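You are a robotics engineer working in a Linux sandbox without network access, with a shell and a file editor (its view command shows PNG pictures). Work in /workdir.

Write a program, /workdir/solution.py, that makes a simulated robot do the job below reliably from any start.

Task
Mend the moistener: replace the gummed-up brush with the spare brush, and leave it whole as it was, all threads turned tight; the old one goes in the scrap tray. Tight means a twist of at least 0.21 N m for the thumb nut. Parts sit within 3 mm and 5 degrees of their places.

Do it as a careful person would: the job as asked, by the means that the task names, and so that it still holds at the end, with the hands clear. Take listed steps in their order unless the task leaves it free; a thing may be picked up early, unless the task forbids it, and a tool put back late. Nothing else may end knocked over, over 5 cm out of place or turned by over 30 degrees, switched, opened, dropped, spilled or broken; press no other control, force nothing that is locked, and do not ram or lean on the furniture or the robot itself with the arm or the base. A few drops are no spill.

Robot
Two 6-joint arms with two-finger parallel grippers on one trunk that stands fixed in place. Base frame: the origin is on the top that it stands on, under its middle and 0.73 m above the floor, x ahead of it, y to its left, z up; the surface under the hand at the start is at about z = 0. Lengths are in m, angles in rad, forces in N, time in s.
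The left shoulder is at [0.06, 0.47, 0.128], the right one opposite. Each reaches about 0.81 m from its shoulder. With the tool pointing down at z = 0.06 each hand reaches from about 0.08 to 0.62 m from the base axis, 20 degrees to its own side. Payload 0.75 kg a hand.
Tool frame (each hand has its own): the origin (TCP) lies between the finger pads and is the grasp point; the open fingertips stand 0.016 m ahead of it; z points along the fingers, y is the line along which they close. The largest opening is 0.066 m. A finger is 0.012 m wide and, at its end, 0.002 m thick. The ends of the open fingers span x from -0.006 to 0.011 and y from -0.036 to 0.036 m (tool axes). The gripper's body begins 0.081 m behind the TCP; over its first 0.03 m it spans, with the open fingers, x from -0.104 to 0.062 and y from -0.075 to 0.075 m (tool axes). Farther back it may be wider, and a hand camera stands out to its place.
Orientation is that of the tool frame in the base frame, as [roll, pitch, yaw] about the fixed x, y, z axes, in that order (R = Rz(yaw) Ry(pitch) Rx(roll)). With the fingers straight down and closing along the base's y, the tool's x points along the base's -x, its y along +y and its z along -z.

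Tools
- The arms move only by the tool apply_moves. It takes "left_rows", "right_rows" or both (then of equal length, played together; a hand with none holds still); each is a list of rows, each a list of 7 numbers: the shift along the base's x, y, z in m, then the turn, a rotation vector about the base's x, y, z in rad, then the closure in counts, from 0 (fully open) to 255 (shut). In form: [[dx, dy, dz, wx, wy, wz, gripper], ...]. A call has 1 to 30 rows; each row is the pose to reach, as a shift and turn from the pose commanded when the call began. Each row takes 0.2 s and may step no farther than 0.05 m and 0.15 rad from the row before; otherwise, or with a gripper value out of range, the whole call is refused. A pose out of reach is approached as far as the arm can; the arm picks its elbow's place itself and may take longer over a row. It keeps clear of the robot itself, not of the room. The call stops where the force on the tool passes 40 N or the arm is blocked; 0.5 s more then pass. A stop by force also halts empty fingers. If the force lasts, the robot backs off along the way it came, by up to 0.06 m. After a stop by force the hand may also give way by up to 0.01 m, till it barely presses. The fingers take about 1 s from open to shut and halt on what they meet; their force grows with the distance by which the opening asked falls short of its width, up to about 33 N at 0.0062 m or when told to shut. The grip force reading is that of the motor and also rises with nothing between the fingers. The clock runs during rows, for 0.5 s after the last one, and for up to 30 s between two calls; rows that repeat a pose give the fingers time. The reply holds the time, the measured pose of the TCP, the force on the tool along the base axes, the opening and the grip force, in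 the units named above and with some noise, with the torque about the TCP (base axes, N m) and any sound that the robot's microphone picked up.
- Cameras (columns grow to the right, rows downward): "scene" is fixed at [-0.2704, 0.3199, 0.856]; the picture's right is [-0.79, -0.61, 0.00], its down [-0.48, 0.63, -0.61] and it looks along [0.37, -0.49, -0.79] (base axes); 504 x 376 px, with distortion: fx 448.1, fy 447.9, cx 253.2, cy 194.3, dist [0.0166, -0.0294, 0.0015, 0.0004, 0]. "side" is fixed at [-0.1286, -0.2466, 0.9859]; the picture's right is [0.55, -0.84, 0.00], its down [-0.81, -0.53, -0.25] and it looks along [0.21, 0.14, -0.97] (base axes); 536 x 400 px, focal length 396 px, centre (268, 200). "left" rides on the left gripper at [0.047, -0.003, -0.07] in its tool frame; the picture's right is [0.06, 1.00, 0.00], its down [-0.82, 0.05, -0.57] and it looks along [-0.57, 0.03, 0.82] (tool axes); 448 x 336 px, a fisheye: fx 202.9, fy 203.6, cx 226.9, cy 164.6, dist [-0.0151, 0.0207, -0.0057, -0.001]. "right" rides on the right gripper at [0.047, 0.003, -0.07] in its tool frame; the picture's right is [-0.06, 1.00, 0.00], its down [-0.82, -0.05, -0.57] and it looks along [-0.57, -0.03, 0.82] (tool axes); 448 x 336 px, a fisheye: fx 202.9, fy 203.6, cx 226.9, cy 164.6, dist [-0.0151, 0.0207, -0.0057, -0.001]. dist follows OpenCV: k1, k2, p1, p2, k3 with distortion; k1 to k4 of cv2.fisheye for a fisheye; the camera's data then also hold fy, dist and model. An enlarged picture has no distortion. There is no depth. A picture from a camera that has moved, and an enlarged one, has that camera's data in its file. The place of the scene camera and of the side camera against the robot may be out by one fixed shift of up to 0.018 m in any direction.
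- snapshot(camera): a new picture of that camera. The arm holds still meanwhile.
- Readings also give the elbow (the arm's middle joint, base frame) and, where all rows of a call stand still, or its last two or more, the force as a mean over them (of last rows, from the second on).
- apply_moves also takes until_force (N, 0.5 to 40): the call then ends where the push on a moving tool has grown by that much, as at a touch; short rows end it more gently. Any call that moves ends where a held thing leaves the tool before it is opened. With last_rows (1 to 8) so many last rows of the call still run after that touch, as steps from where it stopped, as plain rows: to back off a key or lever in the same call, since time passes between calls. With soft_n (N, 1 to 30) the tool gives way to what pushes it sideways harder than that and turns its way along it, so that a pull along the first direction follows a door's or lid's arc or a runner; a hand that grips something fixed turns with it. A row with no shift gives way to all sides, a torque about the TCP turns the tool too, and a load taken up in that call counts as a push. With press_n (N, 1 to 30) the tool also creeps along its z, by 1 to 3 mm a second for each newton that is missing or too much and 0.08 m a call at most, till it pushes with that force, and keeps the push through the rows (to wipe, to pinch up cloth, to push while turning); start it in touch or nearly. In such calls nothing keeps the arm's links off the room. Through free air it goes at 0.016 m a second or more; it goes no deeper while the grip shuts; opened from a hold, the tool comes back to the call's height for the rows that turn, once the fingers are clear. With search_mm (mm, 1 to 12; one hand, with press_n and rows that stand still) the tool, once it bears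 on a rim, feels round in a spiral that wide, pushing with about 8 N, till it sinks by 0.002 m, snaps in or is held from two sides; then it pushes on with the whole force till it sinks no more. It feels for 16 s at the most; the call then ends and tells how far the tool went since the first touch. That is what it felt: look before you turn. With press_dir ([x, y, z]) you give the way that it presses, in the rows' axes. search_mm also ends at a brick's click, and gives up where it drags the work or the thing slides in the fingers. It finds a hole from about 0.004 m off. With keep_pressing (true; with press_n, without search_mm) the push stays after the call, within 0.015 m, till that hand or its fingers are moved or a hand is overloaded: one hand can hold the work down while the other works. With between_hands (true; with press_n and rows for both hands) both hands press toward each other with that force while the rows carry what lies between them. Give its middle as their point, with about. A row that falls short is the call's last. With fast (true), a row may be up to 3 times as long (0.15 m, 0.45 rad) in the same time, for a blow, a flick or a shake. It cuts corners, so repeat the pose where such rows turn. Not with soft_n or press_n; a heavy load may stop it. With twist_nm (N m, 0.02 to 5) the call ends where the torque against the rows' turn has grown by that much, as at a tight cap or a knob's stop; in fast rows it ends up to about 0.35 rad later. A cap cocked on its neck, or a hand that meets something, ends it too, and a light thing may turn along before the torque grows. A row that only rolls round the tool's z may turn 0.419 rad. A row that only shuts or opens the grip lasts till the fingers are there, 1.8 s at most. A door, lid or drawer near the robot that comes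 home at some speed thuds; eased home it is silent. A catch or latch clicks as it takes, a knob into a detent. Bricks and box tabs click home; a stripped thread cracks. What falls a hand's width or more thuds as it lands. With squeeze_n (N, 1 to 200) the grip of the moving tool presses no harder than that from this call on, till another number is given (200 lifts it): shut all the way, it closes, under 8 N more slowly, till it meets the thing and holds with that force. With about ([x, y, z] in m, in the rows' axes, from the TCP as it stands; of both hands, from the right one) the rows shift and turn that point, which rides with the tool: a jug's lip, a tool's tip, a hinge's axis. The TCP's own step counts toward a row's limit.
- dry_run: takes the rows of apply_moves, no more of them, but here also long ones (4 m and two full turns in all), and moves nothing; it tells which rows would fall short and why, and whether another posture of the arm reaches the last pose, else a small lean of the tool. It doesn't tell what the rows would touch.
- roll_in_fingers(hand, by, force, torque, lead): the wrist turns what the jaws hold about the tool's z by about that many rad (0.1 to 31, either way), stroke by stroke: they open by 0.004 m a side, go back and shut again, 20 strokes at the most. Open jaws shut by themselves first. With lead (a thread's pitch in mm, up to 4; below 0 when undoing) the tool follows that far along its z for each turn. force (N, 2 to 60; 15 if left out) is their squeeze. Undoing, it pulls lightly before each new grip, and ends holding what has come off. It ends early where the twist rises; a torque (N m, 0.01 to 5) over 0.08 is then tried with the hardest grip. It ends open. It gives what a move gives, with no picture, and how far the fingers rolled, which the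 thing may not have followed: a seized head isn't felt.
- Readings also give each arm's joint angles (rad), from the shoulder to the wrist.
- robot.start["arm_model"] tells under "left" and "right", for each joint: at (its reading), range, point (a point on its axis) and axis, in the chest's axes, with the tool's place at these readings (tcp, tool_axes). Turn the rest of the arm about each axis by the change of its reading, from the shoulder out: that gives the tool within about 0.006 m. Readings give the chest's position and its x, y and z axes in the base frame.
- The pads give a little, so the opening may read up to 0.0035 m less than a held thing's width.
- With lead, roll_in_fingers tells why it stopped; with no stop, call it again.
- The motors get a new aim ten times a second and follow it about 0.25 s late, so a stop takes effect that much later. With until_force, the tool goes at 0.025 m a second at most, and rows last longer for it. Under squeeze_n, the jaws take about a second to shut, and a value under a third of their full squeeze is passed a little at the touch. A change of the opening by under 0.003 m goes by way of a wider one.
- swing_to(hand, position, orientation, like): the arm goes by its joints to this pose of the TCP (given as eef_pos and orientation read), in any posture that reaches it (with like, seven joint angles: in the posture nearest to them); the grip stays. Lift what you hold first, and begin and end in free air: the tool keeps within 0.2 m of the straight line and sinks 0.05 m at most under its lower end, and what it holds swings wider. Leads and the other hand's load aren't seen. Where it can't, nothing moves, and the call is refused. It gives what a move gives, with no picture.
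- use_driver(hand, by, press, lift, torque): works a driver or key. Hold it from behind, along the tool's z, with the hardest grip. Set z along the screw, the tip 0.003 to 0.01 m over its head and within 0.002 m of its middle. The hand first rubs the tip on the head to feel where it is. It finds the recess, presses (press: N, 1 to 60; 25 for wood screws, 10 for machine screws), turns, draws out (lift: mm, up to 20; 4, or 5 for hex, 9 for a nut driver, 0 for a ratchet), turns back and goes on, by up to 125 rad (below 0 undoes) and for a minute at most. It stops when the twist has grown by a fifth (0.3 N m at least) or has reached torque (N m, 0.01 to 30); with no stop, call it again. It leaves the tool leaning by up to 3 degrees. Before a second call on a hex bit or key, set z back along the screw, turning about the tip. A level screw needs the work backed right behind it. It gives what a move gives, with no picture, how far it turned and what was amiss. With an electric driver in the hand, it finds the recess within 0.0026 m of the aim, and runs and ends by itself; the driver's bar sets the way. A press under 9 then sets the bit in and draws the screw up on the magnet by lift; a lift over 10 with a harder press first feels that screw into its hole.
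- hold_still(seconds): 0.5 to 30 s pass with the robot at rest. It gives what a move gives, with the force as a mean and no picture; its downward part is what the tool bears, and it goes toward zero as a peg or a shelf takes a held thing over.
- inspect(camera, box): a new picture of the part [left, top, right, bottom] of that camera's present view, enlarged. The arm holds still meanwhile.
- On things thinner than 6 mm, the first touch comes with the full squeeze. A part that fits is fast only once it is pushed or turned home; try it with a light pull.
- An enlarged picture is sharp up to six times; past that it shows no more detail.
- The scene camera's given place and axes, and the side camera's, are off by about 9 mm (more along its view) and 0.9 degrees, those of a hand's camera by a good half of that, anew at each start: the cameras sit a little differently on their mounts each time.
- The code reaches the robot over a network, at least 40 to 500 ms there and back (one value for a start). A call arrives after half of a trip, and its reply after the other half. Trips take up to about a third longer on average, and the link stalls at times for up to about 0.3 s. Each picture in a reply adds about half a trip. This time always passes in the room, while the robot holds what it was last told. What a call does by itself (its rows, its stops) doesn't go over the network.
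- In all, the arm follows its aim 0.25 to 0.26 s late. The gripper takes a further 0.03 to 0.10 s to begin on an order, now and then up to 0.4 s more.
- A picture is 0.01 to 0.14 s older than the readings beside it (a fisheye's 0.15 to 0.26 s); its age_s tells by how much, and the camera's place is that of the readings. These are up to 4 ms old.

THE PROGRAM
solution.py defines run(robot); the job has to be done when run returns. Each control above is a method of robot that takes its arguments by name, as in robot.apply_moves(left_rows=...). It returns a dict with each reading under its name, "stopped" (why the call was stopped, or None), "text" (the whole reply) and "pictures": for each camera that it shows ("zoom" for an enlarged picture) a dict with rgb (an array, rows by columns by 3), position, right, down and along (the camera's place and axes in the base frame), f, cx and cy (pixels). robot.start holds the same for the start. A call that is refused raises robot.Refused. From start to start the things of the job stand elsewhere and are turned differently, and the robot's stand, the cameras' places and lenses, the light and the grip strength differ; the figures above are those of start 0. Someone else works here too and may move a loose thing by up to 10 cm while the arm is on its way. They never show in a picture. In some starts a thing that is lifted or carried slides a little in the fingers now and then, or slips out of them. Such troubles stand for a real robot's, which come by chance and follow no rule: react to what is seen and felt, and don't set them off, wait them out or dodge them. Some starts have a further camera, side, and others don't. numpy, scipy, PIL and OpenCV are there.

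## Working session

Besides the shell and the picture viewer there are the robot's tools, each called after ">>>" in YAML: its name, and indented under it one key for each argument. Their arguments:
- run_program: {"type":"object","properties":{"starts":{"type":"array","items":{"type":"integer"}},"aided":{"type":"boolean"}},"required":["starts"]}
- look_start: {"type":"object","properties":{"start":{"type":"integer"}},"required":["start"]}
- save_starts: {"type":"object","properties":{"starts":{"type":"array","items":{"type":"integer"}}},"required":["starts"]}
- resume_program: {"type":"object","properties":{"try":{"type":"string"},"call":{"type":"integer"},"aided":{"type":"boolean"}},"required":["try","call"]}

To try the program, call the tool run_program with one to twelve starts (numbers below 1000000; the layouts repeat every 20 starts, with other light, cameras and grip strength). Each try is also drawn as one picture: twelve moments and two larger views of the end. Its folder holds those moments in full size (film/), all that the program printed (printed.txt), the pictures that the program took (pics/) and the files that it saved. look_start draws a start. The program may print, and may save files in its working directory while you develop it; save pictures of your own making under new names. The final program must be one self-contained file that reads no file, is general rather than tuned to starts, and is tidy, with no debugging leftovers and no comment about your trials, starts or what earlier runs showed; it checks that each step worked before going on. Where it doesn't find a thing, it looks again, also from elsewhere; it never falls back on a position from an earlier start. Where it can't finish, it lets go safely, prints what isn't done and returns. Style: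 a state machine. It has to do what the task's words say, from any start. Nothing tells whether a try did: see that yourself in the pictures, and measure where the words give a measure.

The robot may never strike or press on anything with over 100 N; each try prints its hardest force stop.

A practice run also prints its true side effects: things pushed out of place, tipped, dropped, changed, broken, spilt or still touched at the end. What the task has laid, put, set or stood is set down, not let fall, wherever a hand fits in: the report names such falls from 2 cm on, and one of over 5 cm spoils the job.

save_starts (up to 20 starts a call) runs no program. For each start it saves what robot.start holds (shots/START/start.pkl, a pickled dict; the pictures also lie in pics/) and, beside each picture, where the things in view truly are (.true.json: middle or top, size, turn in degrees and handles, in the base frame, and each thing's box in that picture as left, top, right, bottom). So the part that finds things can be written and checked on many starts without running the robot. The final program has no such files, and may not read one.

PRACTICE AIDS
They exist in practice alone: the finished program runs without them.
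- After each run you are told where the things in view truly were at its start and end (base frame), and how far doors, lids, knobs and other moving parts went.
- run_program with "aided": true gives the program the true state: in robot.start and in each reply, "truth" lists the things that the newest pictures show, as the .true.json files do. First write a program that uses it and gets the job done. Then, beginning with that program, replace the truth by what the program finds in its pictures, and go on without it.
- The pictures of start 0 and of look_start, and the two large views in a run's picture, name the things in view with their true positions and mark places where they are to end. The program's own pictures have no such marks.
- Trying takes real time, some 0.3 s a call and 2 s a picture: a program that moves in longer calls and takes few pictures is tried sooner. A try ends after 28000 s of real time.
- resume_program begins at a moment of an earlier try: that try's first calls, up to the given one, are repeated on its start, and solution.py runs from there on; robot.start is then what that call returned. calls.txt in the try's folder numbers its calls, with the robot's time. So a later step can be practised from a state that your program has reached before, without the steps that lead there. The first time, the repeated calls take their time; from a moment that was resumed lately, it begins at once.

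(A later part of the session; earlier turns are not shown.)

View /workdir/pics/scenes0.png

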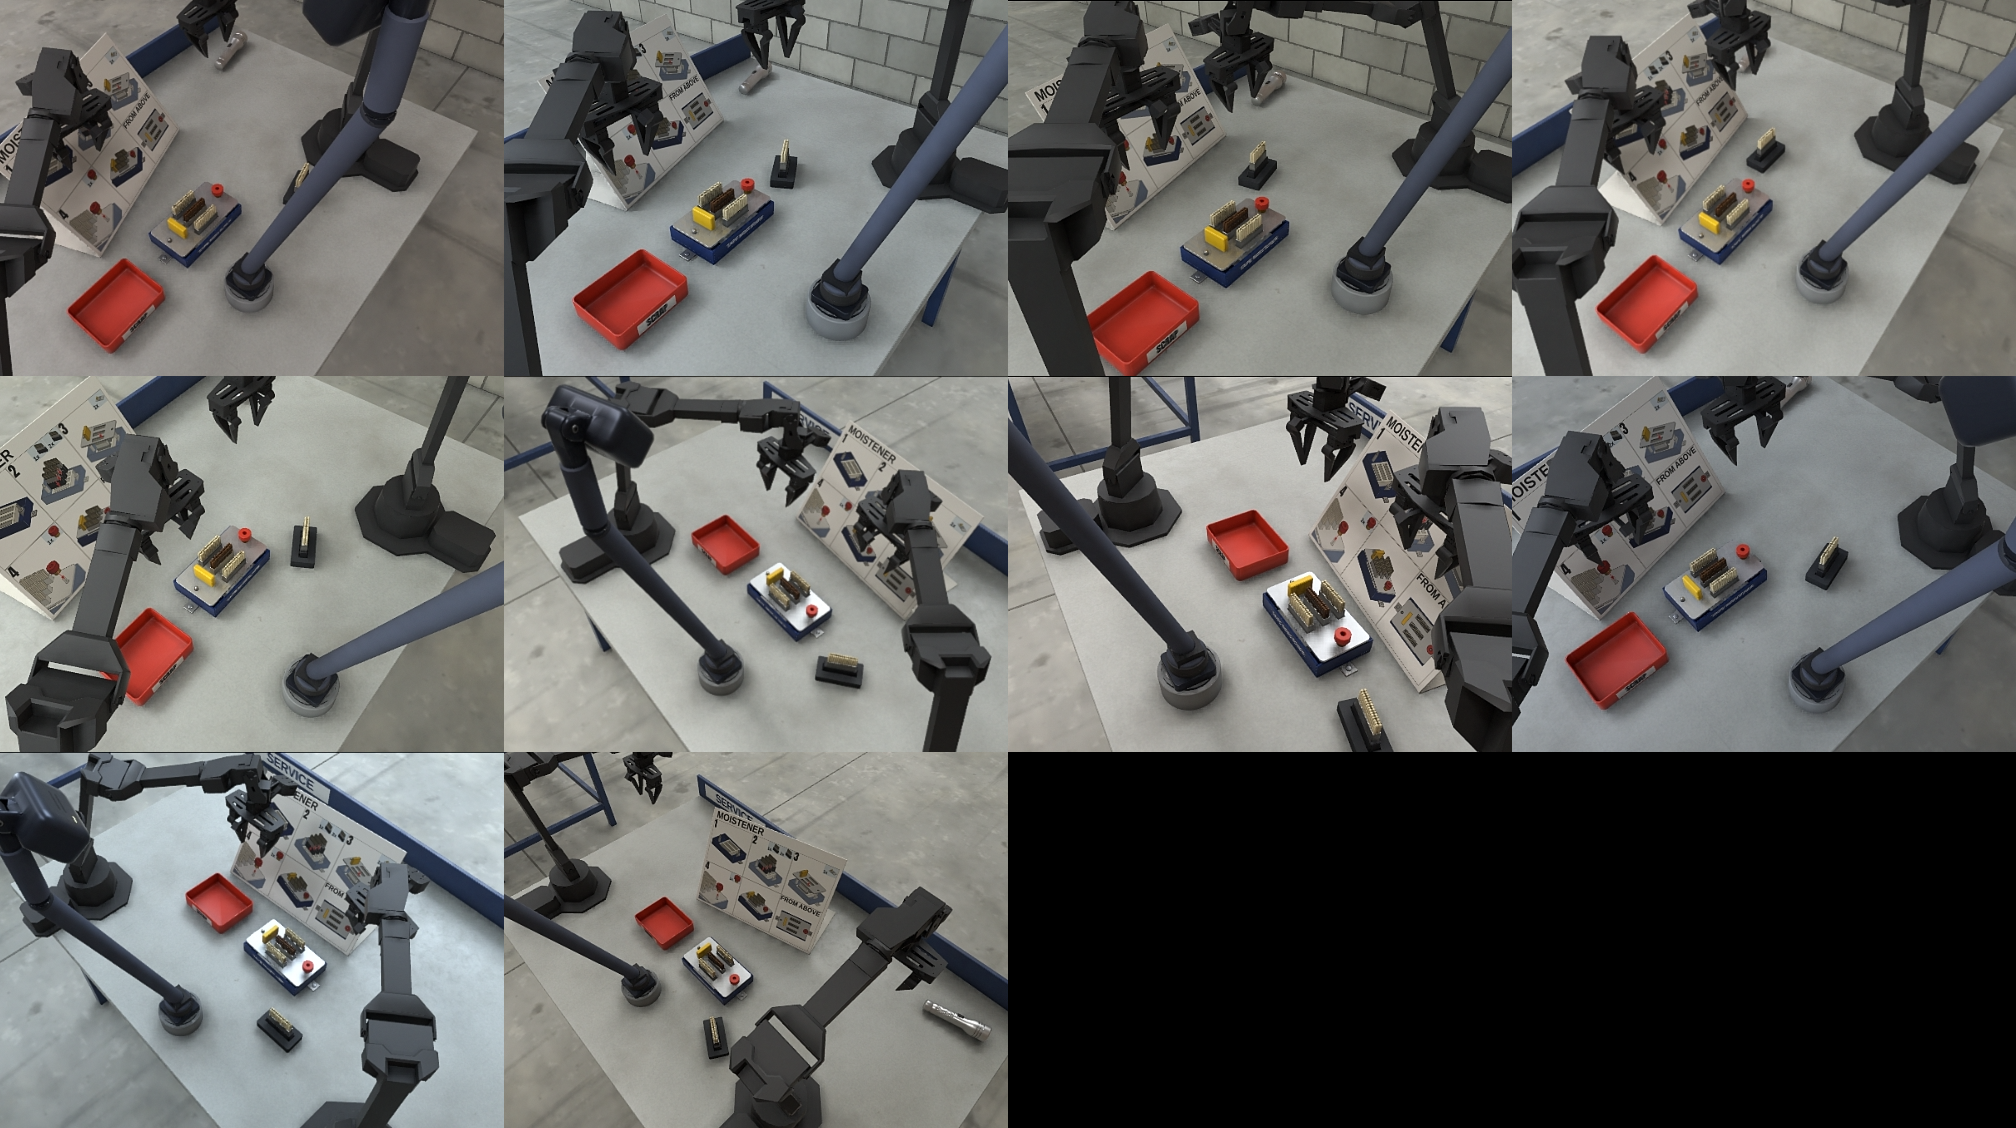

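View /workdir/pics/scenes1.png

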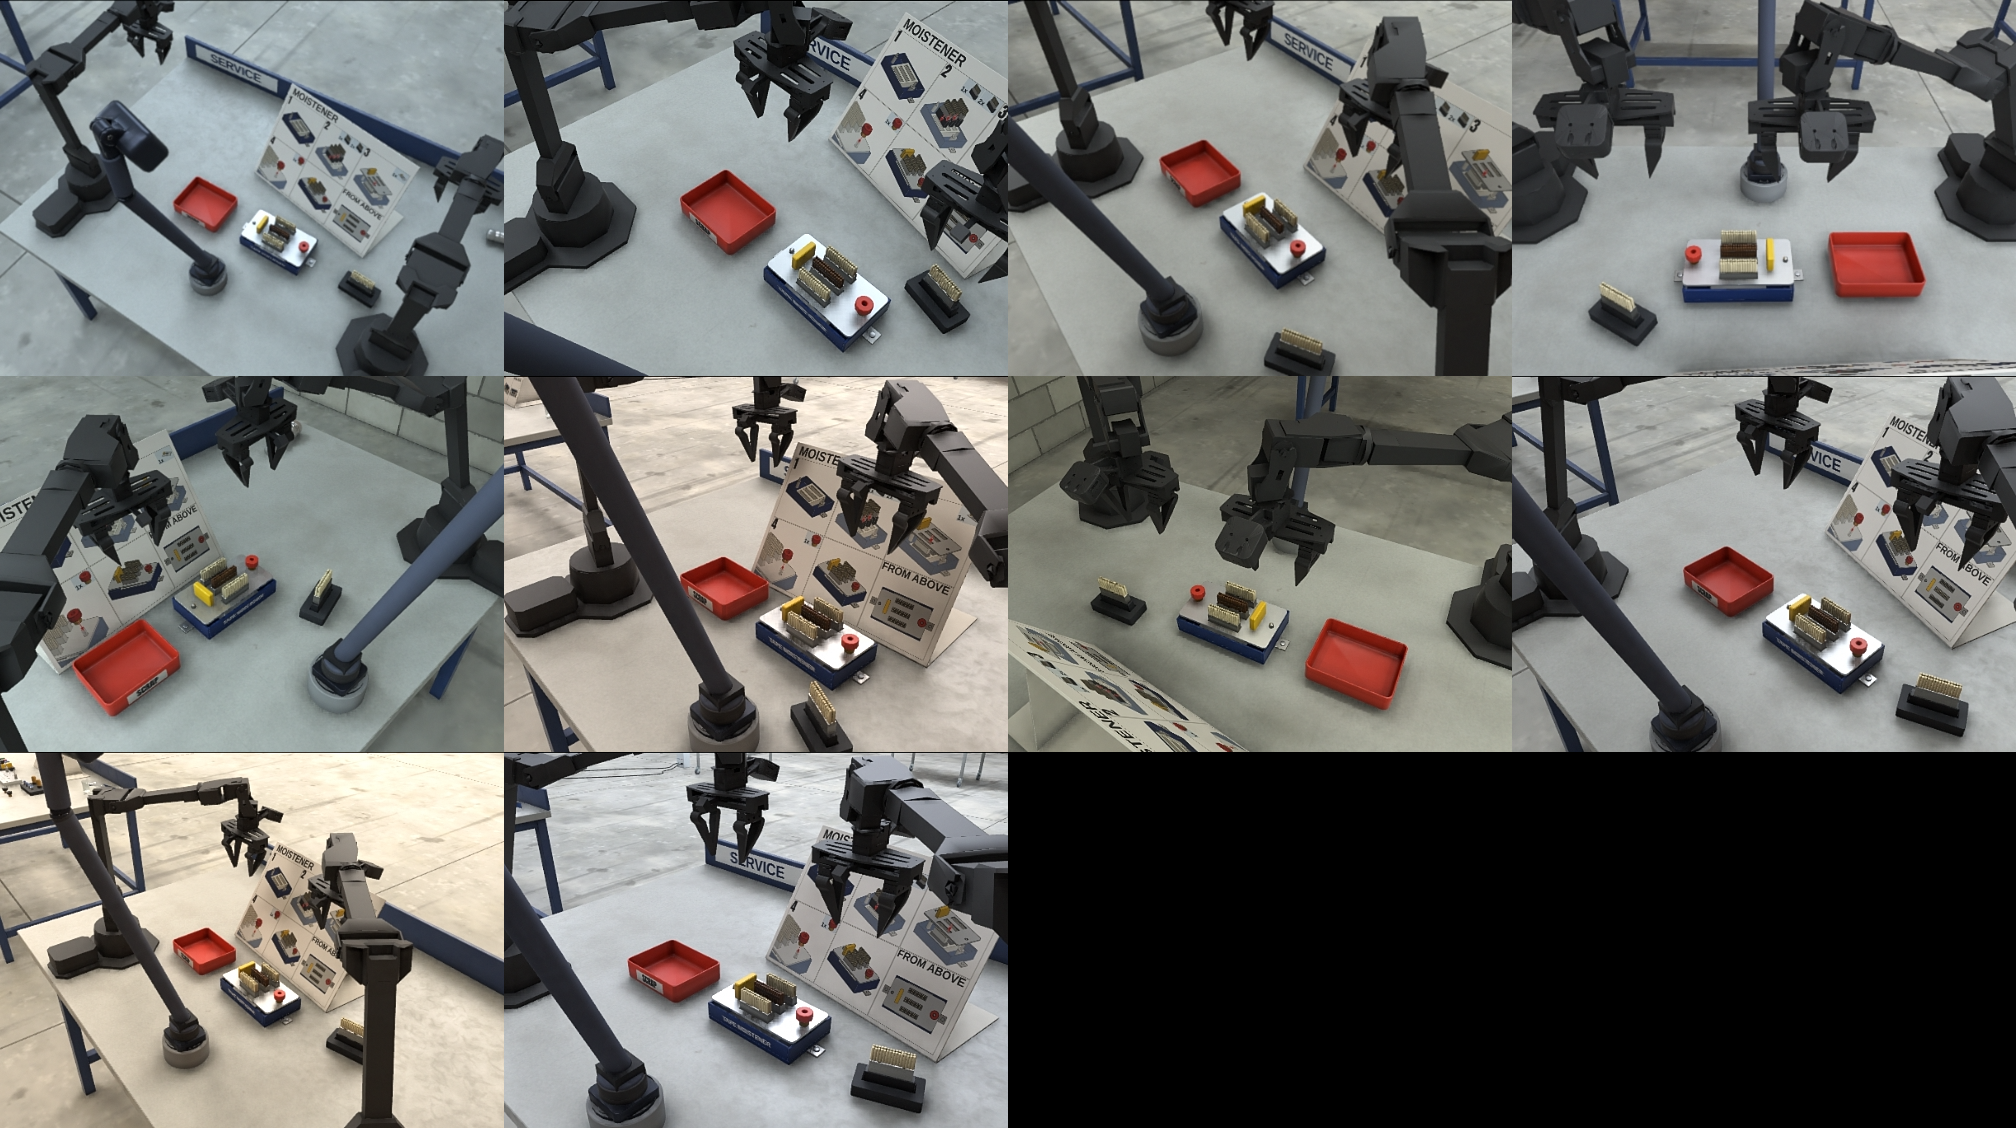

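```bash
cd /workdir; cat > solution.py <<'E'
import numpy as np, cv2
def run(robot):
    print(robot.start.get('truth'))
    print([x for x in dir(robot) if not x.startswith('_')])
    for cam,box in [('scene',[190,50,350,210]),('scene',[200,50,280,130]),('scene',[260,70,340,150]),('scene',[190,100,270,170]),('scene',[255,130,335,200]),('scene',[170,175,260,255]),('scene',[185,255,245,315])]:
        r=robot.inspect(camera=cam,box=box)
        print(r['text'])
        print({k:(v if k!='rgb' else v.shape) for k,v in r['pictures']['zoom'].items()})
E
```

```text
(no output)
```

>>> run_program:
  starts: [9]
  aided: true

```text
start 9: the program ran to its end; ended at 1 s after 7 calls; force stops 0; side effects: none; picture: runs/002_start9/film.png
truly, at the start (base frame, m): clean brush middle [0.158, -0.1, 0.044], turned -90.0 degrees; spare brush middle [0.057, -0.248, 0.042], turned -121.0 degrees; clean brush middle [0.222, -0.1, 0.044], turned -90.0 degrees; keeper plate middle [0.19, -0.1, 0.056], turned -90.0 degrees; thumb nut middle [0.19, -0.176, 0.055], turned -90.0 degrees; gummed-up brush middle [0.19, -0.1, 0.044], turned -90.0 degrees; wet scrap top [0.18, 0.14, 0.004], turned -90.0 degrees; torch middle [0.55, -0.65, 0.022], turned -78.0 degrees; scrap tray middle [0.18, 0.14, 0.02], turned -90.0 degrees
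truly, at the end (base frame, m): clean brush middle [0.158, -0.1, 0.044], turned -90.0 degrees; spare brush middle [0.057, -0.248, 0.042], turned -121.0 degrees; clean brush middle [0.222, -0.1, 0.044], turned -90.0 degrees; keeper plate middle [0.19, -0.1, 0.056], turned -90.0 degrees; thumb nut middle [0.19, -0.176, 0.055], turned -90.0 degrees; gummed-up brush middle [0.19, -0.1, 0.044], turned -90.0 degrees; wet scrap top [0.18, 0.14, 0.004], turned -90.0 degrees; torch middle [0.55, -0.65, 0.022], turned -78.0 degrees; scrap tray middle [0.18, 0.14, 0.02], turned -90.0 degrees
, 0.14, 0.004], 'size': [0.144, 0.114], 'yaw': -90.0}, {'name': 'torch', 'centre': [0.55, -0.65, 0.022], 'size': [0.167, 0.044, 0.044], 'yaw': -78.0, 'tilt': 0, 'foot_top_z': [0.0, 0.044], 'handles': [[0.544, -0.627, 0.018]]}, {'name': 'scrap tray', 'centre': [0.18, 0.14, 0.02], 'size': [0.15, 0.12, 0.04], 'yaw': -90.0, 'tilt': 0, 'foot_top_z': [0.0, 0.04]}]
['Refused', 'start']
2.35 times; it has an f, cx and cy of its own
{'position': array([-0.1155, -0.5655,  0.9576]), 'right': array([ 0.719, -0.695,  0.   ]), 'down': array([-0.578 , -0.5979, -0.5553]), 'along': array([ 0.386 ,  0.3993, -0.8316]), 'f': 886.8, 'cx': 212.5, 'cy': 339.4, 'age_s': 0.092, 'rgb': (376, 504, 3)}
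4.70 times; it has an f, cx and cy of its own
{'position': array([-0.1155, -0.5655,  0.9576]), 'right': array([ 0.719, -0.695,  0.   ]), 'down': array([-0.578 , -0.5979, -0.5553]), 'along': array([ 0.386 ,  0.3993, -0.8316]), 'f': 1773.6, 'cx': 314.0, 'cy': 678.9, 'age_s': 0.072, 'rgb': (376, 504, 3)}
4.70 times; it has an f, cx and cy of its own
{'position': array([-0.1155, -0.5655,  0.9576]), 'right': array([ 0.719, -0.695,  0.   ]), 'down': array([-0.578 , -0.5979, -0.5553]), 'along': array([ 0.386 ,  0.3993, -0.8316]), 'f': 1773.6, 'cx': 32.0, 'cy': 584.6, 'age_s': 0.099, 'rgb': (376, 504, 3)}
5.38 times; it has an f, cx and cy of its own
{'position': array([-0.1155, -0.5655,  0.9576]), 'right': array([ 0.719, -0.695,  0.   ]), 'down': array([-0.578 , -0.5979, -0.5553]), 'along': array([ 0.386 ,  0.3993, -0.8316]), 'f': 2028.5, 'cx': 376.6, 'cy': 507.2, 'age_s': 0.103, 'rgb': (376, 504, 3)}
5.37 times; it has an f, cx and cy of its own
{'position': array([-0.1155, -0.5655,  0.9576]), 'right': array([ 0.719, -0.695,  0.   ]), 'down': array([-0.578 , -0.5979, -0.5553]), 'along': array([ 0.386 ,  0.3993, -0.8316]), 'f': 2026.1, 'cx': 27.5, 'cy': 345.5, 'age_s': 0.084, 'rgb': (376, 504, 3)}
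4.70 times; it has an f, cx and cy of its own
{'position': array([-0.1155, -0.5655,  0.9576]), 'right': array([ 0.719, -0.695,  0.   ]), 'down': array([-0.578 , -0.5979, -0.5553]), 'along': array([ 0.386 ,  0.3993, -0.8316]), 'f': 1773.6, 'cx': 431.5, 'cy': 91.0, 'age_s': 0.091, 'rgb': (376, 504, 3)}
6.29 times; it has an f, cx and cy of its own
{'position': array([-0.1155, -0.5655,  0.9576]), 'right': array([ 0.719, -0.695,  0.   ]), 'down': array([-0.578 , -0.5979, -0.5553]), 'along': array([ 0.386 ,  0.3993, -0.8316]), 'f': 2372.2, 'cx': 492.1, 'cy': -381.2, 'age_s': 0.071, 'rgb': (376, 504, 3)}
```

```bash
cd /workdir; ls runs/002_start9 runs/002_start9/*/; cat runs/002_start9/calls.txt; cat > mont.py <<'E'
import sys
from PIL import Image, ImageDraw
def mont(files,out,cols=3,scale=1.0):
    ims=[Image.open(f).convert('RGB') for f in files]
    w=max(i.width for i in ims); h=max(i.height for i in ims)
    w=int(w*scale);h=int(h*scale)
    rows=(len(ims)+cols-1)//cols
    W=Image.new('RGB',(w*cols,h*rows))
    for k,(i,f) in enumerate(zip(ims,files)):
        i=i.resize((int(i.width*scale),int(i.height*scale)),Image.LANCZOS)
        ImageDraw.Draw(i).text((3,3),'/'.join(f.split('/')[-3:]).replace('/pics','')[-40:],fill=(255,255,0))
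        W.paste(i,((k%cols)*w,(k//cols)*h))
    W.save(out)
if __name__=='__main__':
    mont(sys.argv[4:],sys.argv[1],int(sys.argv[2]),float(sys.argv[3]))
E
python3 mont.py pics/m.png 3 1.3 runs/002_start9/pics/*zoom*.png
```

```text
runs/002_start9:
calls.txt
film
film.png
pics
printed.txt
solution.py

runs/002_start9/film/:
00_0s.png
01_0s.png
02_0s.png
03_0s.png
04_0s.png
05_0s.png
06_1s.png
07_1s.png
08_1s.png
09_1s.png
10_1s.png
11_1s.png

runs/002_start9/pics/:
000_left.json
000_left.png
000_right.json
000_right.png
000_scene.json
000_scene.png
000_side.json
000_side.png
001_zoom.json
001_zoom.png
002_zoom.json
002_zoom.png
003_zoom.json
003_zoom.png
004_zoom.json
004_zoom.png
005_zoom.json
005_zoom.png
006_zoom.json
006_zoom.png
007_zoom.json
007_zoom.png
1 0.1 s inspect
2 0.3 s inspect
3 0.5 s inspect
4 0.6 s inspect
5 0.8 s inspect
6 0.9 s inspect
7 1.1 s inspect
```

View /workdir/pics/m.png

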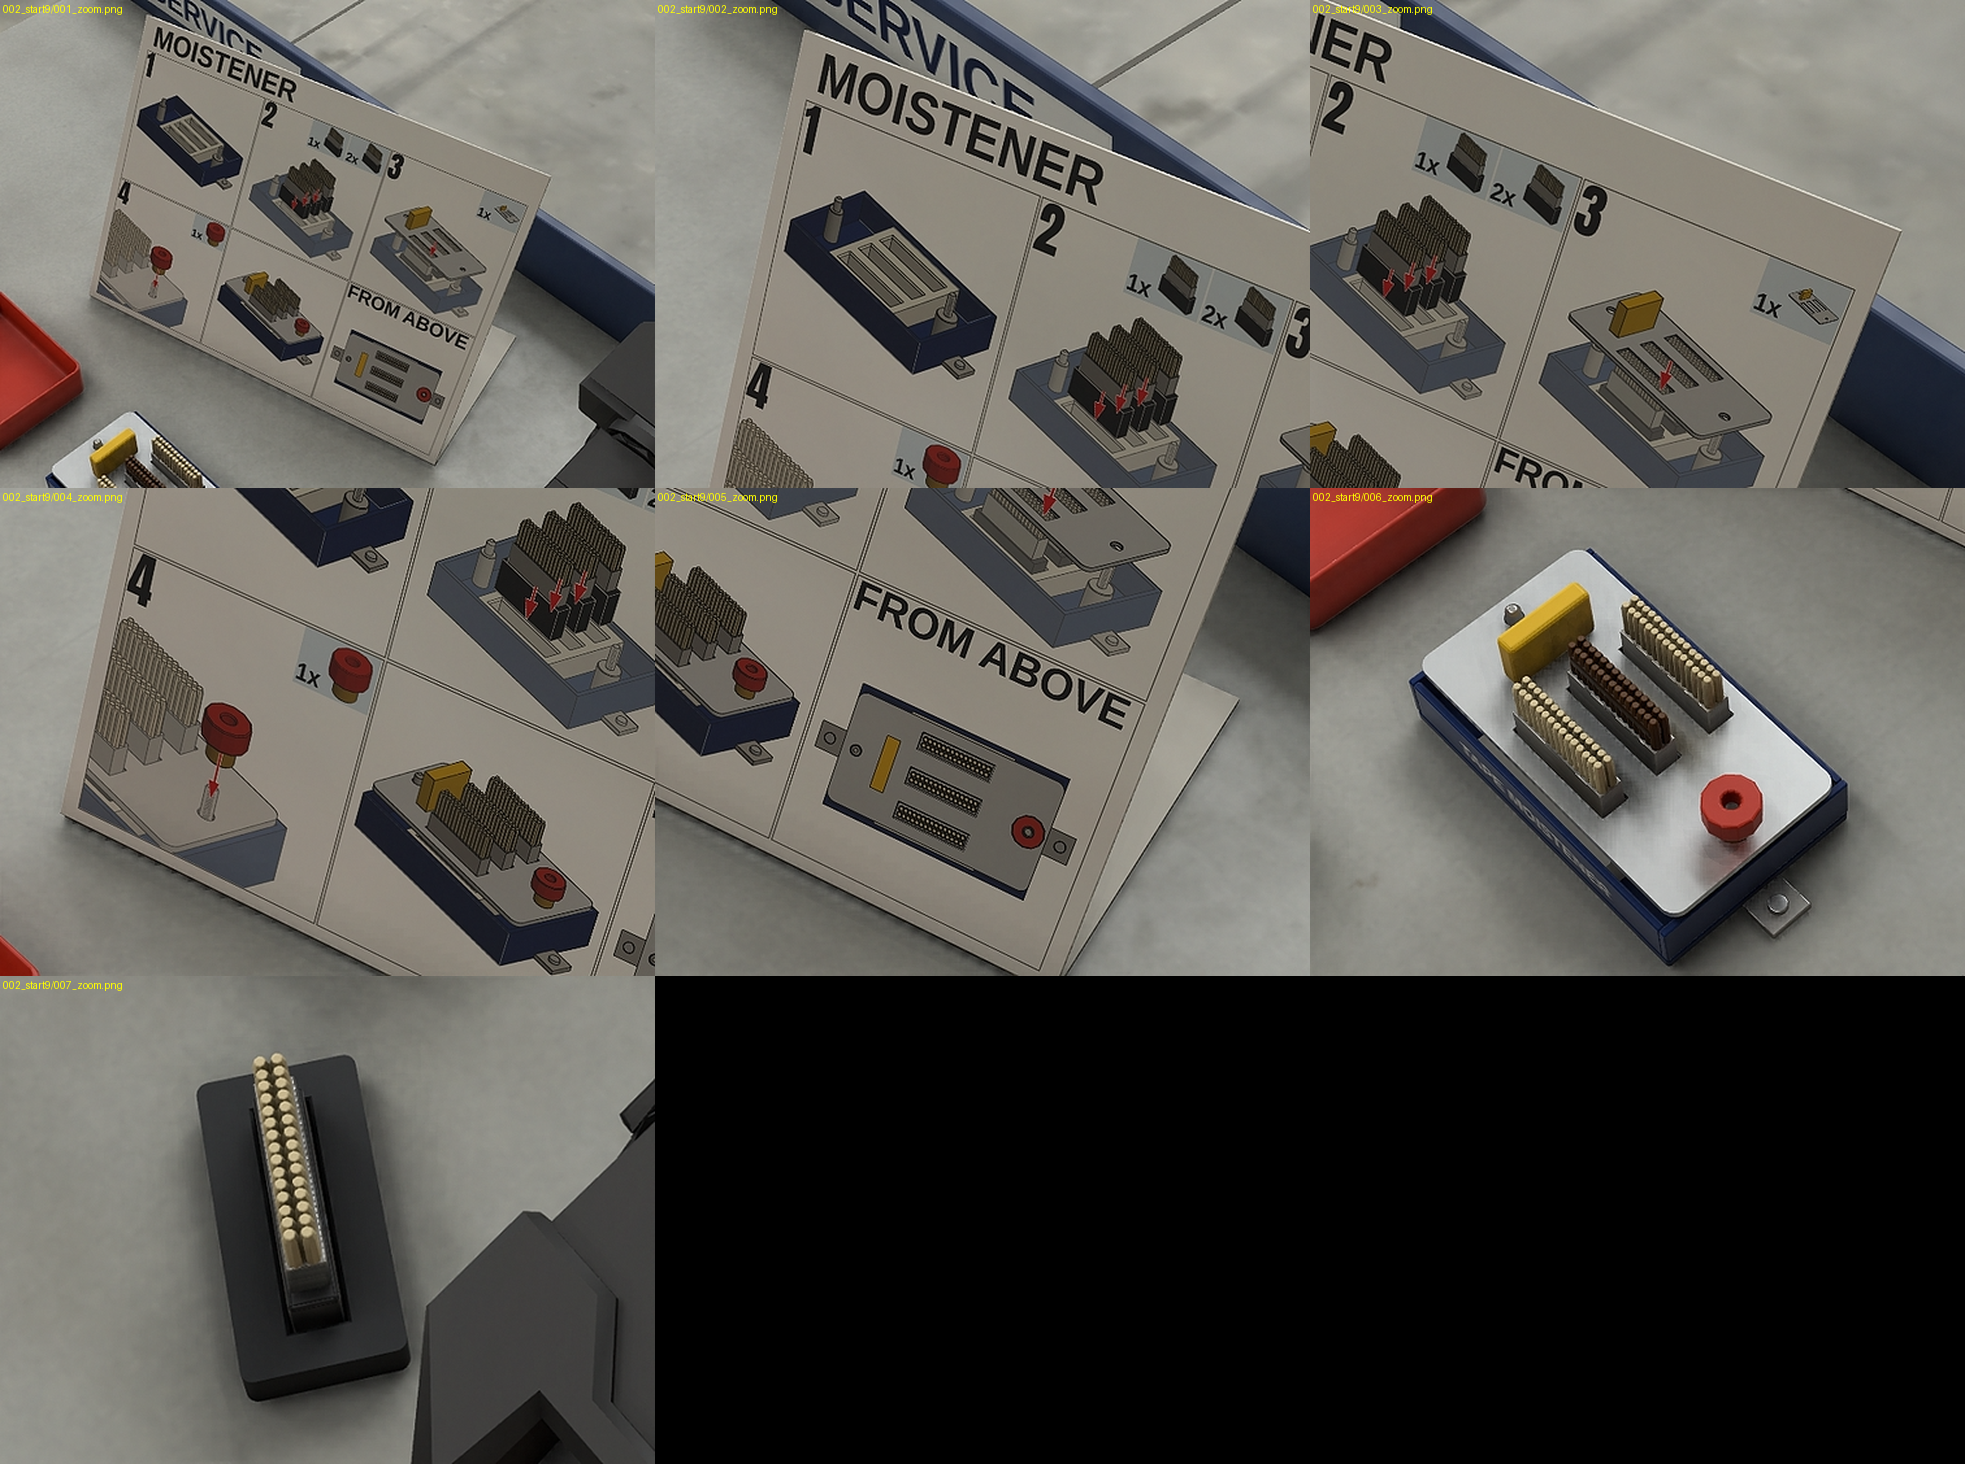

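```bash
cd /workdir; cat > solution.py <<'E'
import numpy as np, cv2, time, os
from scipy.spatial.transform import Rotation as Rot
np.set_printoptions(precision=4,suppress=True,linewidth=200)
def down(yaw=0.0):
    return Rot.from_euler('z',yaw).as_matrix()@np.diag([-1.,1,-1])
class B:
    def __init__(s,robot):
        s.robot=robot; s.r=robot.start; s.g={'left':0,'right':0}
    def pose(s,h):
        return np.array(s.r[h+'_eef_pos']),Rot.from_euler('xyz',s.r[h+'_orientation']).as_matrix()
    def rel(s,h,d,w=(0,0,0),n=None,hold=0,**k):
        d=np.array(d,float);w=np.array(w,float)
        if n is None: n=int(max(1,np.ceil(np.linalg.norm(d)/0.025),np.ceil(np.linalg.norm(w)/0.12)))
        rows=[[*(d*i/n),*(w*i/n),s.g[h]] for i in range(1,n+1)]
        rows+=[rows[-1]]*hold
        s.r=s.robot.apply_moves(**{h+'_rows':[[float(x) for x in r] for r in rows]},**k)
        return s.r
    def to(s,h,p,R,its=1):
        for i in range(its):
            p0,R0=s.pose(h)
            s.rel(h,np.array(p)-p0,Rot.from_matrix(R@R0.T).as_rotvec())
            p1,R1=s.pose(h)
            print(h,'t',s.r['t'],'err mm',(p1-p)*1000,'deg',np.degrees(Rot.from_matrix(R1@R.T).as_rotvec()),s.r[h+'_force'],s.r['stopped'],list(s.r['pictures']))
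def run(robot):
    print(os.getcwd(),os.listdir('.'))
    b=B(robot)
    m=np.array([0.24,0.05,0])
    b.to('left',[0.25,0.40,0.25],down(),1)
    print(b.r['text'])
    b.to('right',m+[0,-0.076,0.20],down(),6)
    r=robot.snapshot(camera='right'); print(r['text'],{k:v for k,v in r.items() if k not in('pictures','text')})
    b.to('right',m+[0,-0.076,0.13],down(),6)
    r=robot.snapshot(camera='right')
    b.to('right',m+[0,-0.076,0.13],down(np.pi/2),6)
    r=robot.snapshot(camera='right')
    r=robot.inspect(camera='right',box=[124,60,324,210])
    print({k:(v if k!='rgb' else v.shape) for k,v in r['pictures']['zoom'].items()})
    b.to('right',m+[0,-0.076,0.10],down(np.pi/2),6)
    r=robot.snapshot(camera='right')
    r=robot.inspect(camera='right',box=[124,60,324,210])
    r=robot.inspect(camera='right',box=[24,0,424,300])
    print({k:(v if k!='rgb' else v.shape) for k,v in r['pictures']['zoom'].items()})
    for g in (128,200,255):
        b.g['right']=g
        b.rel('right',[0,0,0]); print(b.r['text'])
        r=robot.snapshot(camera='right')
    r=robot.inspect(camera='right',box=[124,60,324,210])
    r=robot.snapshot(camera='scene')
    r=robot.snapshot(camera='side')
E
```

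```text
(no output)
```

>>> run_program:
  starts: [2]
  aided: true

```text
start 2: the program ran to its end; ended at 32 s after 41 calls; force stops 0; side effects: none; picture: runs/003_start2/film.png
truly, at the start (base frame, m): clean brush middle [0.208, 0.05, 0.044], turned -90.0 degrees; spare brush middle [0.358, -0.159, 0.042], turned -76.0 degrees; clean brush middle [0.272, 0.05, 0.044], turned -90.0 degrees; keeper plate middle [0.24, 0.05, 0.056], turned -90.0 degrees; thumb nut middle [0.24, -0.026, 0.055], turned -90.0 degrees; gummed-up brush middle [0.24, 0.05, 0.044], turned -90.0 degrees; wet scrap top [0.23, 0.29, 0.004], turned -90.0 degrees; brush stand middle [0.358, -0.159, 0.01], turned -76.0 degrees; scrap tray middle [0.23, 0.29, 0.02], turned -90.0 degrees; leaflet middle [0.589, -0.022, 0.133], turned -80.0 degrees
truly, at the end (base frame, m): clean brush middle [0.208, 0.05, 0.044], turned -90.0 degrees; spare brush middle [0.358, -0.159, 0.042], turned -76.0 degrees; clean brush middle [0.272, 0.05, 0.044], turned -90.0 degrees; keeper plate middle [0.24, 0.05, 0.056], turned -90.0 degrees; thumb nut middle [0.24, -0.026, 0.055], turned -90.0 degrees; gummed-up brush middle [0.24, 0.05, 0.044], turned -90.0 degrees; wet scrap top [0.23, 0.29, 0.004], turned -90.0 degrees; brush stand middle [0.358, -0.159, 0.01], turned -76.0 degrees; scrap tray middle [0.23, 0.29, 0.02], turned -90.0 degrees; leaflet middle [0.589, -0.022, 0.133], turned -80.0 degrees
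n: [-3.137, -0.004, -3.136]
left_force: [2.9, -1.2, -0.2]
left_mean force: [2.28, -1.12, 0.36]
left_moment: [-0.02, 0.02, -0.01]
left_gripper_width: 0.066
left_grip_force: 0.1
left_joint angles: [0.351, -0.513, 0.0, 1.97, 0.007, 1.686, 0.356]
left_elbow: [-0.0314, 0.5047, 0.4192]
right_eef_pos: [0.2399, -0.0264, 0.0992]
right_orientation: [3.138, -0.005, -1.569]
right_force: [-1.9, -8.9, -0.2]
right_mean force: [-3.54, -8.98, -0.96]
right_moment: [-0.02, 0.02, 0.03]
right_gripper_width: 0.033
right_grip_force: 0.0
right_joint angles: [1.185, 0.468, 0.0, 1.34, 0.0, 1.34, -0.387]
right_elbow: [0.1316, -0.2993, 0.3686]
right joints allow a turn about the tool's z of: [3.316, -2.618]
chest position: [-0.0001, 0.0001, 0.1278]
chest axes: [[1.0, 0.0, 0.0], [0.0, 1.0, 0.0], [0.0, 0.0, 1.0]]
t: 30.2
left_eef_pos: [0.2494, 0.3992, 0.2528]
left_orientation: [-3.137, -0.004, -3.136]
left_force: [2.4, -0.2, 0.9]
left_mean force: [2.63, -1.17, 0.64]
left_moment: [-0.06, 0.01, 0.01]
left_gripper_width: 0.066
left_grip_force: 0.1
left_joint angles: [0.351, -0.513, 0.0, 1.97, 0.007, 1.686, 0.356]
left_elbow: [-0.0314, 0.5047, 0.4192]
right_eef_pos: [0.24, -0.0262, 0.0993]
right_orientation: [3.14, -0.003, -1.569]
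right_force: [-3.8, -8.8, -1.1]
right_mean force: [-3.46, -8.98, -0.66]
right_moment: [-0.04, -0.02, -0.01]
right_gripper_width: 0.0139
right_grip_force: 0.1
right_joint angles: [1.185, 0.468, 0.0, 1.34, 0.0, 1.34, -0.387]
right_elbow: [0.1316, -0.2993, 0.3686]
right joints allow a turn about the tool's z of: [3.316, -2.618]
chest position: [-0.0001, 0.0001, 0.1278]
chest axes: [[1.0, 0.0, 0.0], [0.0, 1.0, 0.0], [0.0, 0.0, 1.0]]
t: 31.4
left_eef_pos: [0.2494, 0.3992, 0.2529]
left_orientation: [-3.137, -0.004, -3.136]
left_force: [2.9, -1.2, -0.3]
left_mean force: [2.47, -1.1, 0.35]
left_moment: [0.01, -0.01, 0.03]
left_gripper_width: 0.066
left_grip_force: 0.1
left_joint angles: [0.351, -0.513, 0.0, 1.97, 0.007, 1.686, 0.356]
left_elbow: [-0.0314, 0.5047, 0.4192]
right_eef_pos: [0.24, -0.026, 0.0993]
right_orientation: [3.14, -0.003, -1.569]
right_force: [-2.4, -9.2, -1.3]
right_mean force: [-3.54, -9.02, -1.02]
right_moment: [-0.03, 0.0, 0.02]
right_gripper_width: 0.0
right_grip_force: 25.7
right_joint angles: [1.185, 0.468, 0.0, 1.339, 0.0, 1.34, -0.387]
right_elbow: [0.1312, -0.2961, 0.3689]
right joints allow a turn about the tool's z of: [3.316, -2.618]
chest position: [-0.0001, 0.0001, 0.1278]
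chest axes: [[1.0, 0.0, 0.0], [0.0, 1.0, 0.0], [0.0, 0.0, 1.0]]
```

```bash
cd /workdir; head -90 runs/003_start2/printed.txt | cut -c1-900; ls runs/003_start2/pics; python3 mont.py pics/m.png 4 1.1 $(ls runs/003_start2/pics/*.png | tail -n +5)
```

```text
/workdir/runs/003_start2 ['.link', 'solution.py', 'printed.txt', 'pics']
left t 2.4 err mm [ 1.8 -2.9  3.7] deg [-0.3205  0.1143  0.0916] [6.9, -3.2, 4.9] None []
t: 2.4
left_eef_pos: [0.2518, 0.3971, 0.2537]
left_orientation: [-3.136, -0.002, -3.14]
left_force: [6.9, -3.2, 4.9]
left_moment: [-0.05, -0.2, 0.02]
left_gripper_width: 0.066
left_grip_force: 0.0
left_joint angles: [0.356, -0.504, 0.0, 1.962, 0.007, 1.684, 0.358]
left_elbow: [-0.0252, 0.5052, 0.4176]
right_eef_pos: [0.3406, -0.0947, 0.2333]
right_orientation: [-3.135, -0.01, -3.138]
right_force: [4.6, 6.4, 4.6]
right_moment: [-0.26, 0.07, -0.01]
right_gripper_width: 0.066
right_grip_force: 0.0
right_joint angles: [0.927, 0.419, 0.0, 0.967, 0.005, 1.768, 0.923]
right_elbow: [0.1672, -0.33, 0.3775]
left joints allow a turn about the tool's z of: [3.316, -2.618]
chest position: [-0.0001, 0.0001, 0.1278]
chest axes: [[1.0, 0.0, 0.0], [0.0, 1.0, 0.0], [0.0, 0.0, 1.0]]
right t 4.2 err mm [ 0.4 -3.2  7. ] deg [ 0.3778 -0.1143  0.0916] [-1.0, -4.1, 1.9] None []
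right t 5.1 err mm [-0.6  0.7  0.3] deg [ 0.206  -0.1142  0.206 ] [-1.3, -1.9, 2.2] None []
right t 5.9 err mm [-0.6  0.9 -1. ] deg [ 0.091  -0.1148 -0.2058] [-1.8, -6.4, -0.4] None []
right t 6.8 err mm [-0.7  0.4 -1.5] deg [-0.2058  0.0004 -0.2058] [-4.7, -11.1, -4.8] None []
right t 7.6 err mm [-0.8 -0.3  0.1] deg [-0.3202  0.1152 -0.2055] [-5.8, -14.1, -6.1] None []
right t 8.4 err mm [-0.1 -0.   0.3] deg [-0.2631 -0.0006  0.2631] [-0.5, 0.0, 2.3] None []
taken {'stopped': None, 'taken': '', 'truth': [{'name': 'clean brush', 'centre': [0.208, 0.05, 0.044], 'size': [0.072, 0.016, 0.072], 'yaw': -90.0, 'tilt': 0, 'foot_top_z': [0.008, 0.08]}, {'name': 'spare brush', 'centre': [0.358, -0.159, 0.042], 'size': [0.072, 0.016, 0.072], 'yaw': -76.0, 'tilt': 0, 'foot_top_z': [0.006, 0.078]}, {'name': 'clean brush', 'centre': [0.272, 0.05, 0.044], 'size': [0.072, 0.016, 0.072], 'yaw': -90.0, 'tilt': 0, 'foot_top_z': [0.008, 0.08]}, {'name': 'keeper plate', 'centre': [0.24, 0.05, 0.056], 'size': [0.184, 0.1, 0.036], 'yaw': -90.0, 'tilt': 0, 'foot_top_z': [0.038, 0.074]}, {'name': 'thumb nut', 'centre': [0.24, -0.026, 0.055], 'size': [0.028, 0.028, 0.025], 'yaw': -90.0, 'tilt': 0, 'foot_top_z': [0.042, 0.067]}, {'name': 'gummed-up brush', 'centre': [0.24, 0.05, 0.044], 'size': [0.072, 0.016, 0.072], 'yaw': -90.0, 'tilt': 0, 'foot_top_z': [0.008, 0.08
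right t 9.8 err mm [0.  1.1 3. ] deg [ 0.321  -0.1708  0.3782] [0.8, 2.0, 3.6] None []
right t 10.6 err mm [ 0.7  0.2 -0.8] deg [ 0.2058 -0.1719 -0.023 ] [0.5, 1.9, 2.6] None []
right t 11.5 err mm [ 0.4 -0.9 -2.1] deg [-0.034  -0.1146 -0.0913] [1.6, 4.1, 3.5] None []
right t 12.3 err mm [-0.5 -1.8 -2.3] deg [-0.3202  0.1152 -0.2055] [-4.2, -8.8, -3.7] None []
right t 13.1 err mm [ 0.2 -0.4  2.7] deg [-0.091   0.1148 -0.2058] [-4.7, -11.5, -2.5] None []
right t 14.0 err mm [0.7 1.  2.3] deg [ 0.3205 -0.1143  0.0916] [-0.2, -2.4, 2.6] None []
right t 17.6 err mm [-1.6 -0.9 -3. ] deg [-0.5145  1.0085 -0.1308] [-4.3, -11.3, -2.4] None []
right t 18.4 err mm [ 0.9 -0.6 -2.9] deg [-0.5158  0.2054  0.102 ] [0.8, 0.2, 0.9] None []
right t 19.2 err mm [ 0.9  0.1 -3. ] deg [-0.344   0.2055  0.1023] [-0.5, -1.0, 0.1] None []
right t 20.1 err mm [ 0.9  0.9 -3.7] deg [-0.1147  0.0911  0.1028] [3.4, 8.0, 0.5] None []
right t 20.9 err mm [ 0.1  0.9 -3.7] deg [-0.172   0.0911  0.1028] [4.5, 9.0, -1.0] None []
right t 21.7 err mm [-0.3 -0.9 -3.2] deg [-0.6872  0.2069 -0.1848] [2.7, 4.8, -2.3] None []
{'position': array([ 0.236 , -0.0737,  0.1985]), 'right': array([-0.9978,  0.0656,  0.0008]), 'down': array([0.0547, 0.8243, 0.5635]), 'along': array([ 0.0363,  0.5623, -0.8262]), 'f': 373.0, 'cx': 231.7, 'cy': 294.5, 'age_s': 0.167, 'rgb': (448, 448, 3)}
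right t 23.1 err mm [-0.8 -0.3  6.6] deg [ 0.3433 -0.321  -0.1845] [5.1, 11.0, 0.9] None []
right t 23.9 err mm [-0.5 -0.3  4.7] deg [ 0.574  -0.3761  0.3302] [3.0, 8.9, 2.1] None []
right t 24.8 err mm [0.1 0.2 4.4] deg [ 0.8022 -0.0905  0.1023] [0.9, 1.5, 2.1] None []
right t 25.6 err mm [ 0.  -0.2  3. ] deg [ 0.5727 -0.0927 -0.2986] [-1.4, -4.9, 1.6] None []
right t 26.4 err mm [ 0.1 -1.2 -1.5] deg [-0.2865  0.0913 -0.0119] [-5.2, -13.0, -1.9] None []
right t 27.2 err mm [ 0.  -0.9 -1.2] deg [-0.2865  0.2059 -0.0122] [-4.7, -12.2, -3.2] None []
{'position': array([ 0.237 , -0.074 ,  0.1701]), 'right': array([-0.9983,  0.0591,  0.0021]), 'down': array([0.0498, 0.8202, 0.5698]), 'along': array([ 0.0321,  0.569 , -0.8217]), 'f': 104.5, 'cx': 223.8, 'cy': 223.8, 'age_s': 0.157, 'rgb': (448, 448, 3)}
t: 29.0
left_eef_pos: [0.2494, 0.3992, 0.2528]
left_orientation: [-3.137, -0.004, -3.136]
left_force: [2.9, -1.2, -0.2]
left_mean force: [2.28, -1.12, 0.36]
left_moment: [-0.02, 0.02, -0.01]
left_gripper_width: 0.066
left_grip_force: 0.1
left_joint angles: [0.351, -0.513, 0.0, 1.97, 0.007, 1.686, 0.356]
left_elbow: [-0.0314, 0.5047, 0.4192]
right_eef_pos: [0.2399, -0.0264, 0.0992]
right_orientation: [3.138, -0.005, -1.569]
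right_force: [-1.9, -8.9, -0.2]
right_mean force: [-3.54, -8.98, -0.96]
right_moment: [-0.02, 0.02, 0.03]
right_gripper_width: 0.033
right_grip_force: 0.0
right_joint angles: [1.185, 0.468, 0.0, 1.34, 0.0, 1.34, -0.387]
right_elbow: [0.1316, -0.2993, 0.3686]
right joints allow a turn about the tool's z of: [3.316, -2.618]
chest position: [-0.0001, 0.0001, 0.1278]
chest axes: [[1.0, 0.0, 0.0], [0.0, 1.0, 0.0], [0.0, 0.0, 1.0]]
t: 30.2
left_eef_pos: [0.2494, 0.3992, 0.2528]
left_orientation: [-3.137, -0.004, -3.136]
left_force: [2.4, -0.2, 0.9]
left_mean force: [2.63, -1.17, 0.64]
left_moment: [-0.06, 0.01, 0.01]
left_gripper_width: 0.066
left_grip_force: 0.1
left_joint angles: [0.351, -0.513, 0.0, 1.97, 0.007, 1.686, 0.356]
left_elbow: [-0.0314, 0.5047, 0.4192]
right_eef_pos: [0.24, -0.0262, 0.0993]
right_orientation: [3.14, -0.003, -1.569]
right_force: [-3.8, -8.8, -1.1]
right_mean force: [-3.46, -8.98, -0.66]
right_moment: [-0.04, -0.02, -0.01]
right_gripper_width: 0.0139
right_grip_force: 0.1
right_joint angles: [1.185, 0.468, 0.0, 1.34, 0.0, 1.34, -0.387]
right_elbow: [0.1316, -0.2993, 0.3686]
000_left.json
000_left.png
000_right.json
000_right.png
000_scene.json
000_scene.png
000_side.json
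000_side.png
009_right.json
009_right.png
017_right.json
017_right.png
025_right.json
025_right.png
026_zoom.json
026_zoom.png
034_right.json
034_right.png
035_zoom.json
035_zoom.png
036_zoom.json
036_zoom.png
039_right.json
039_right.png
041_right.json
041_right.png
043_right.json
043_right.png
044_zoom.json
044_zoom.png
045_scene.json
045_scene.png
046_side.json
046_side.png
```

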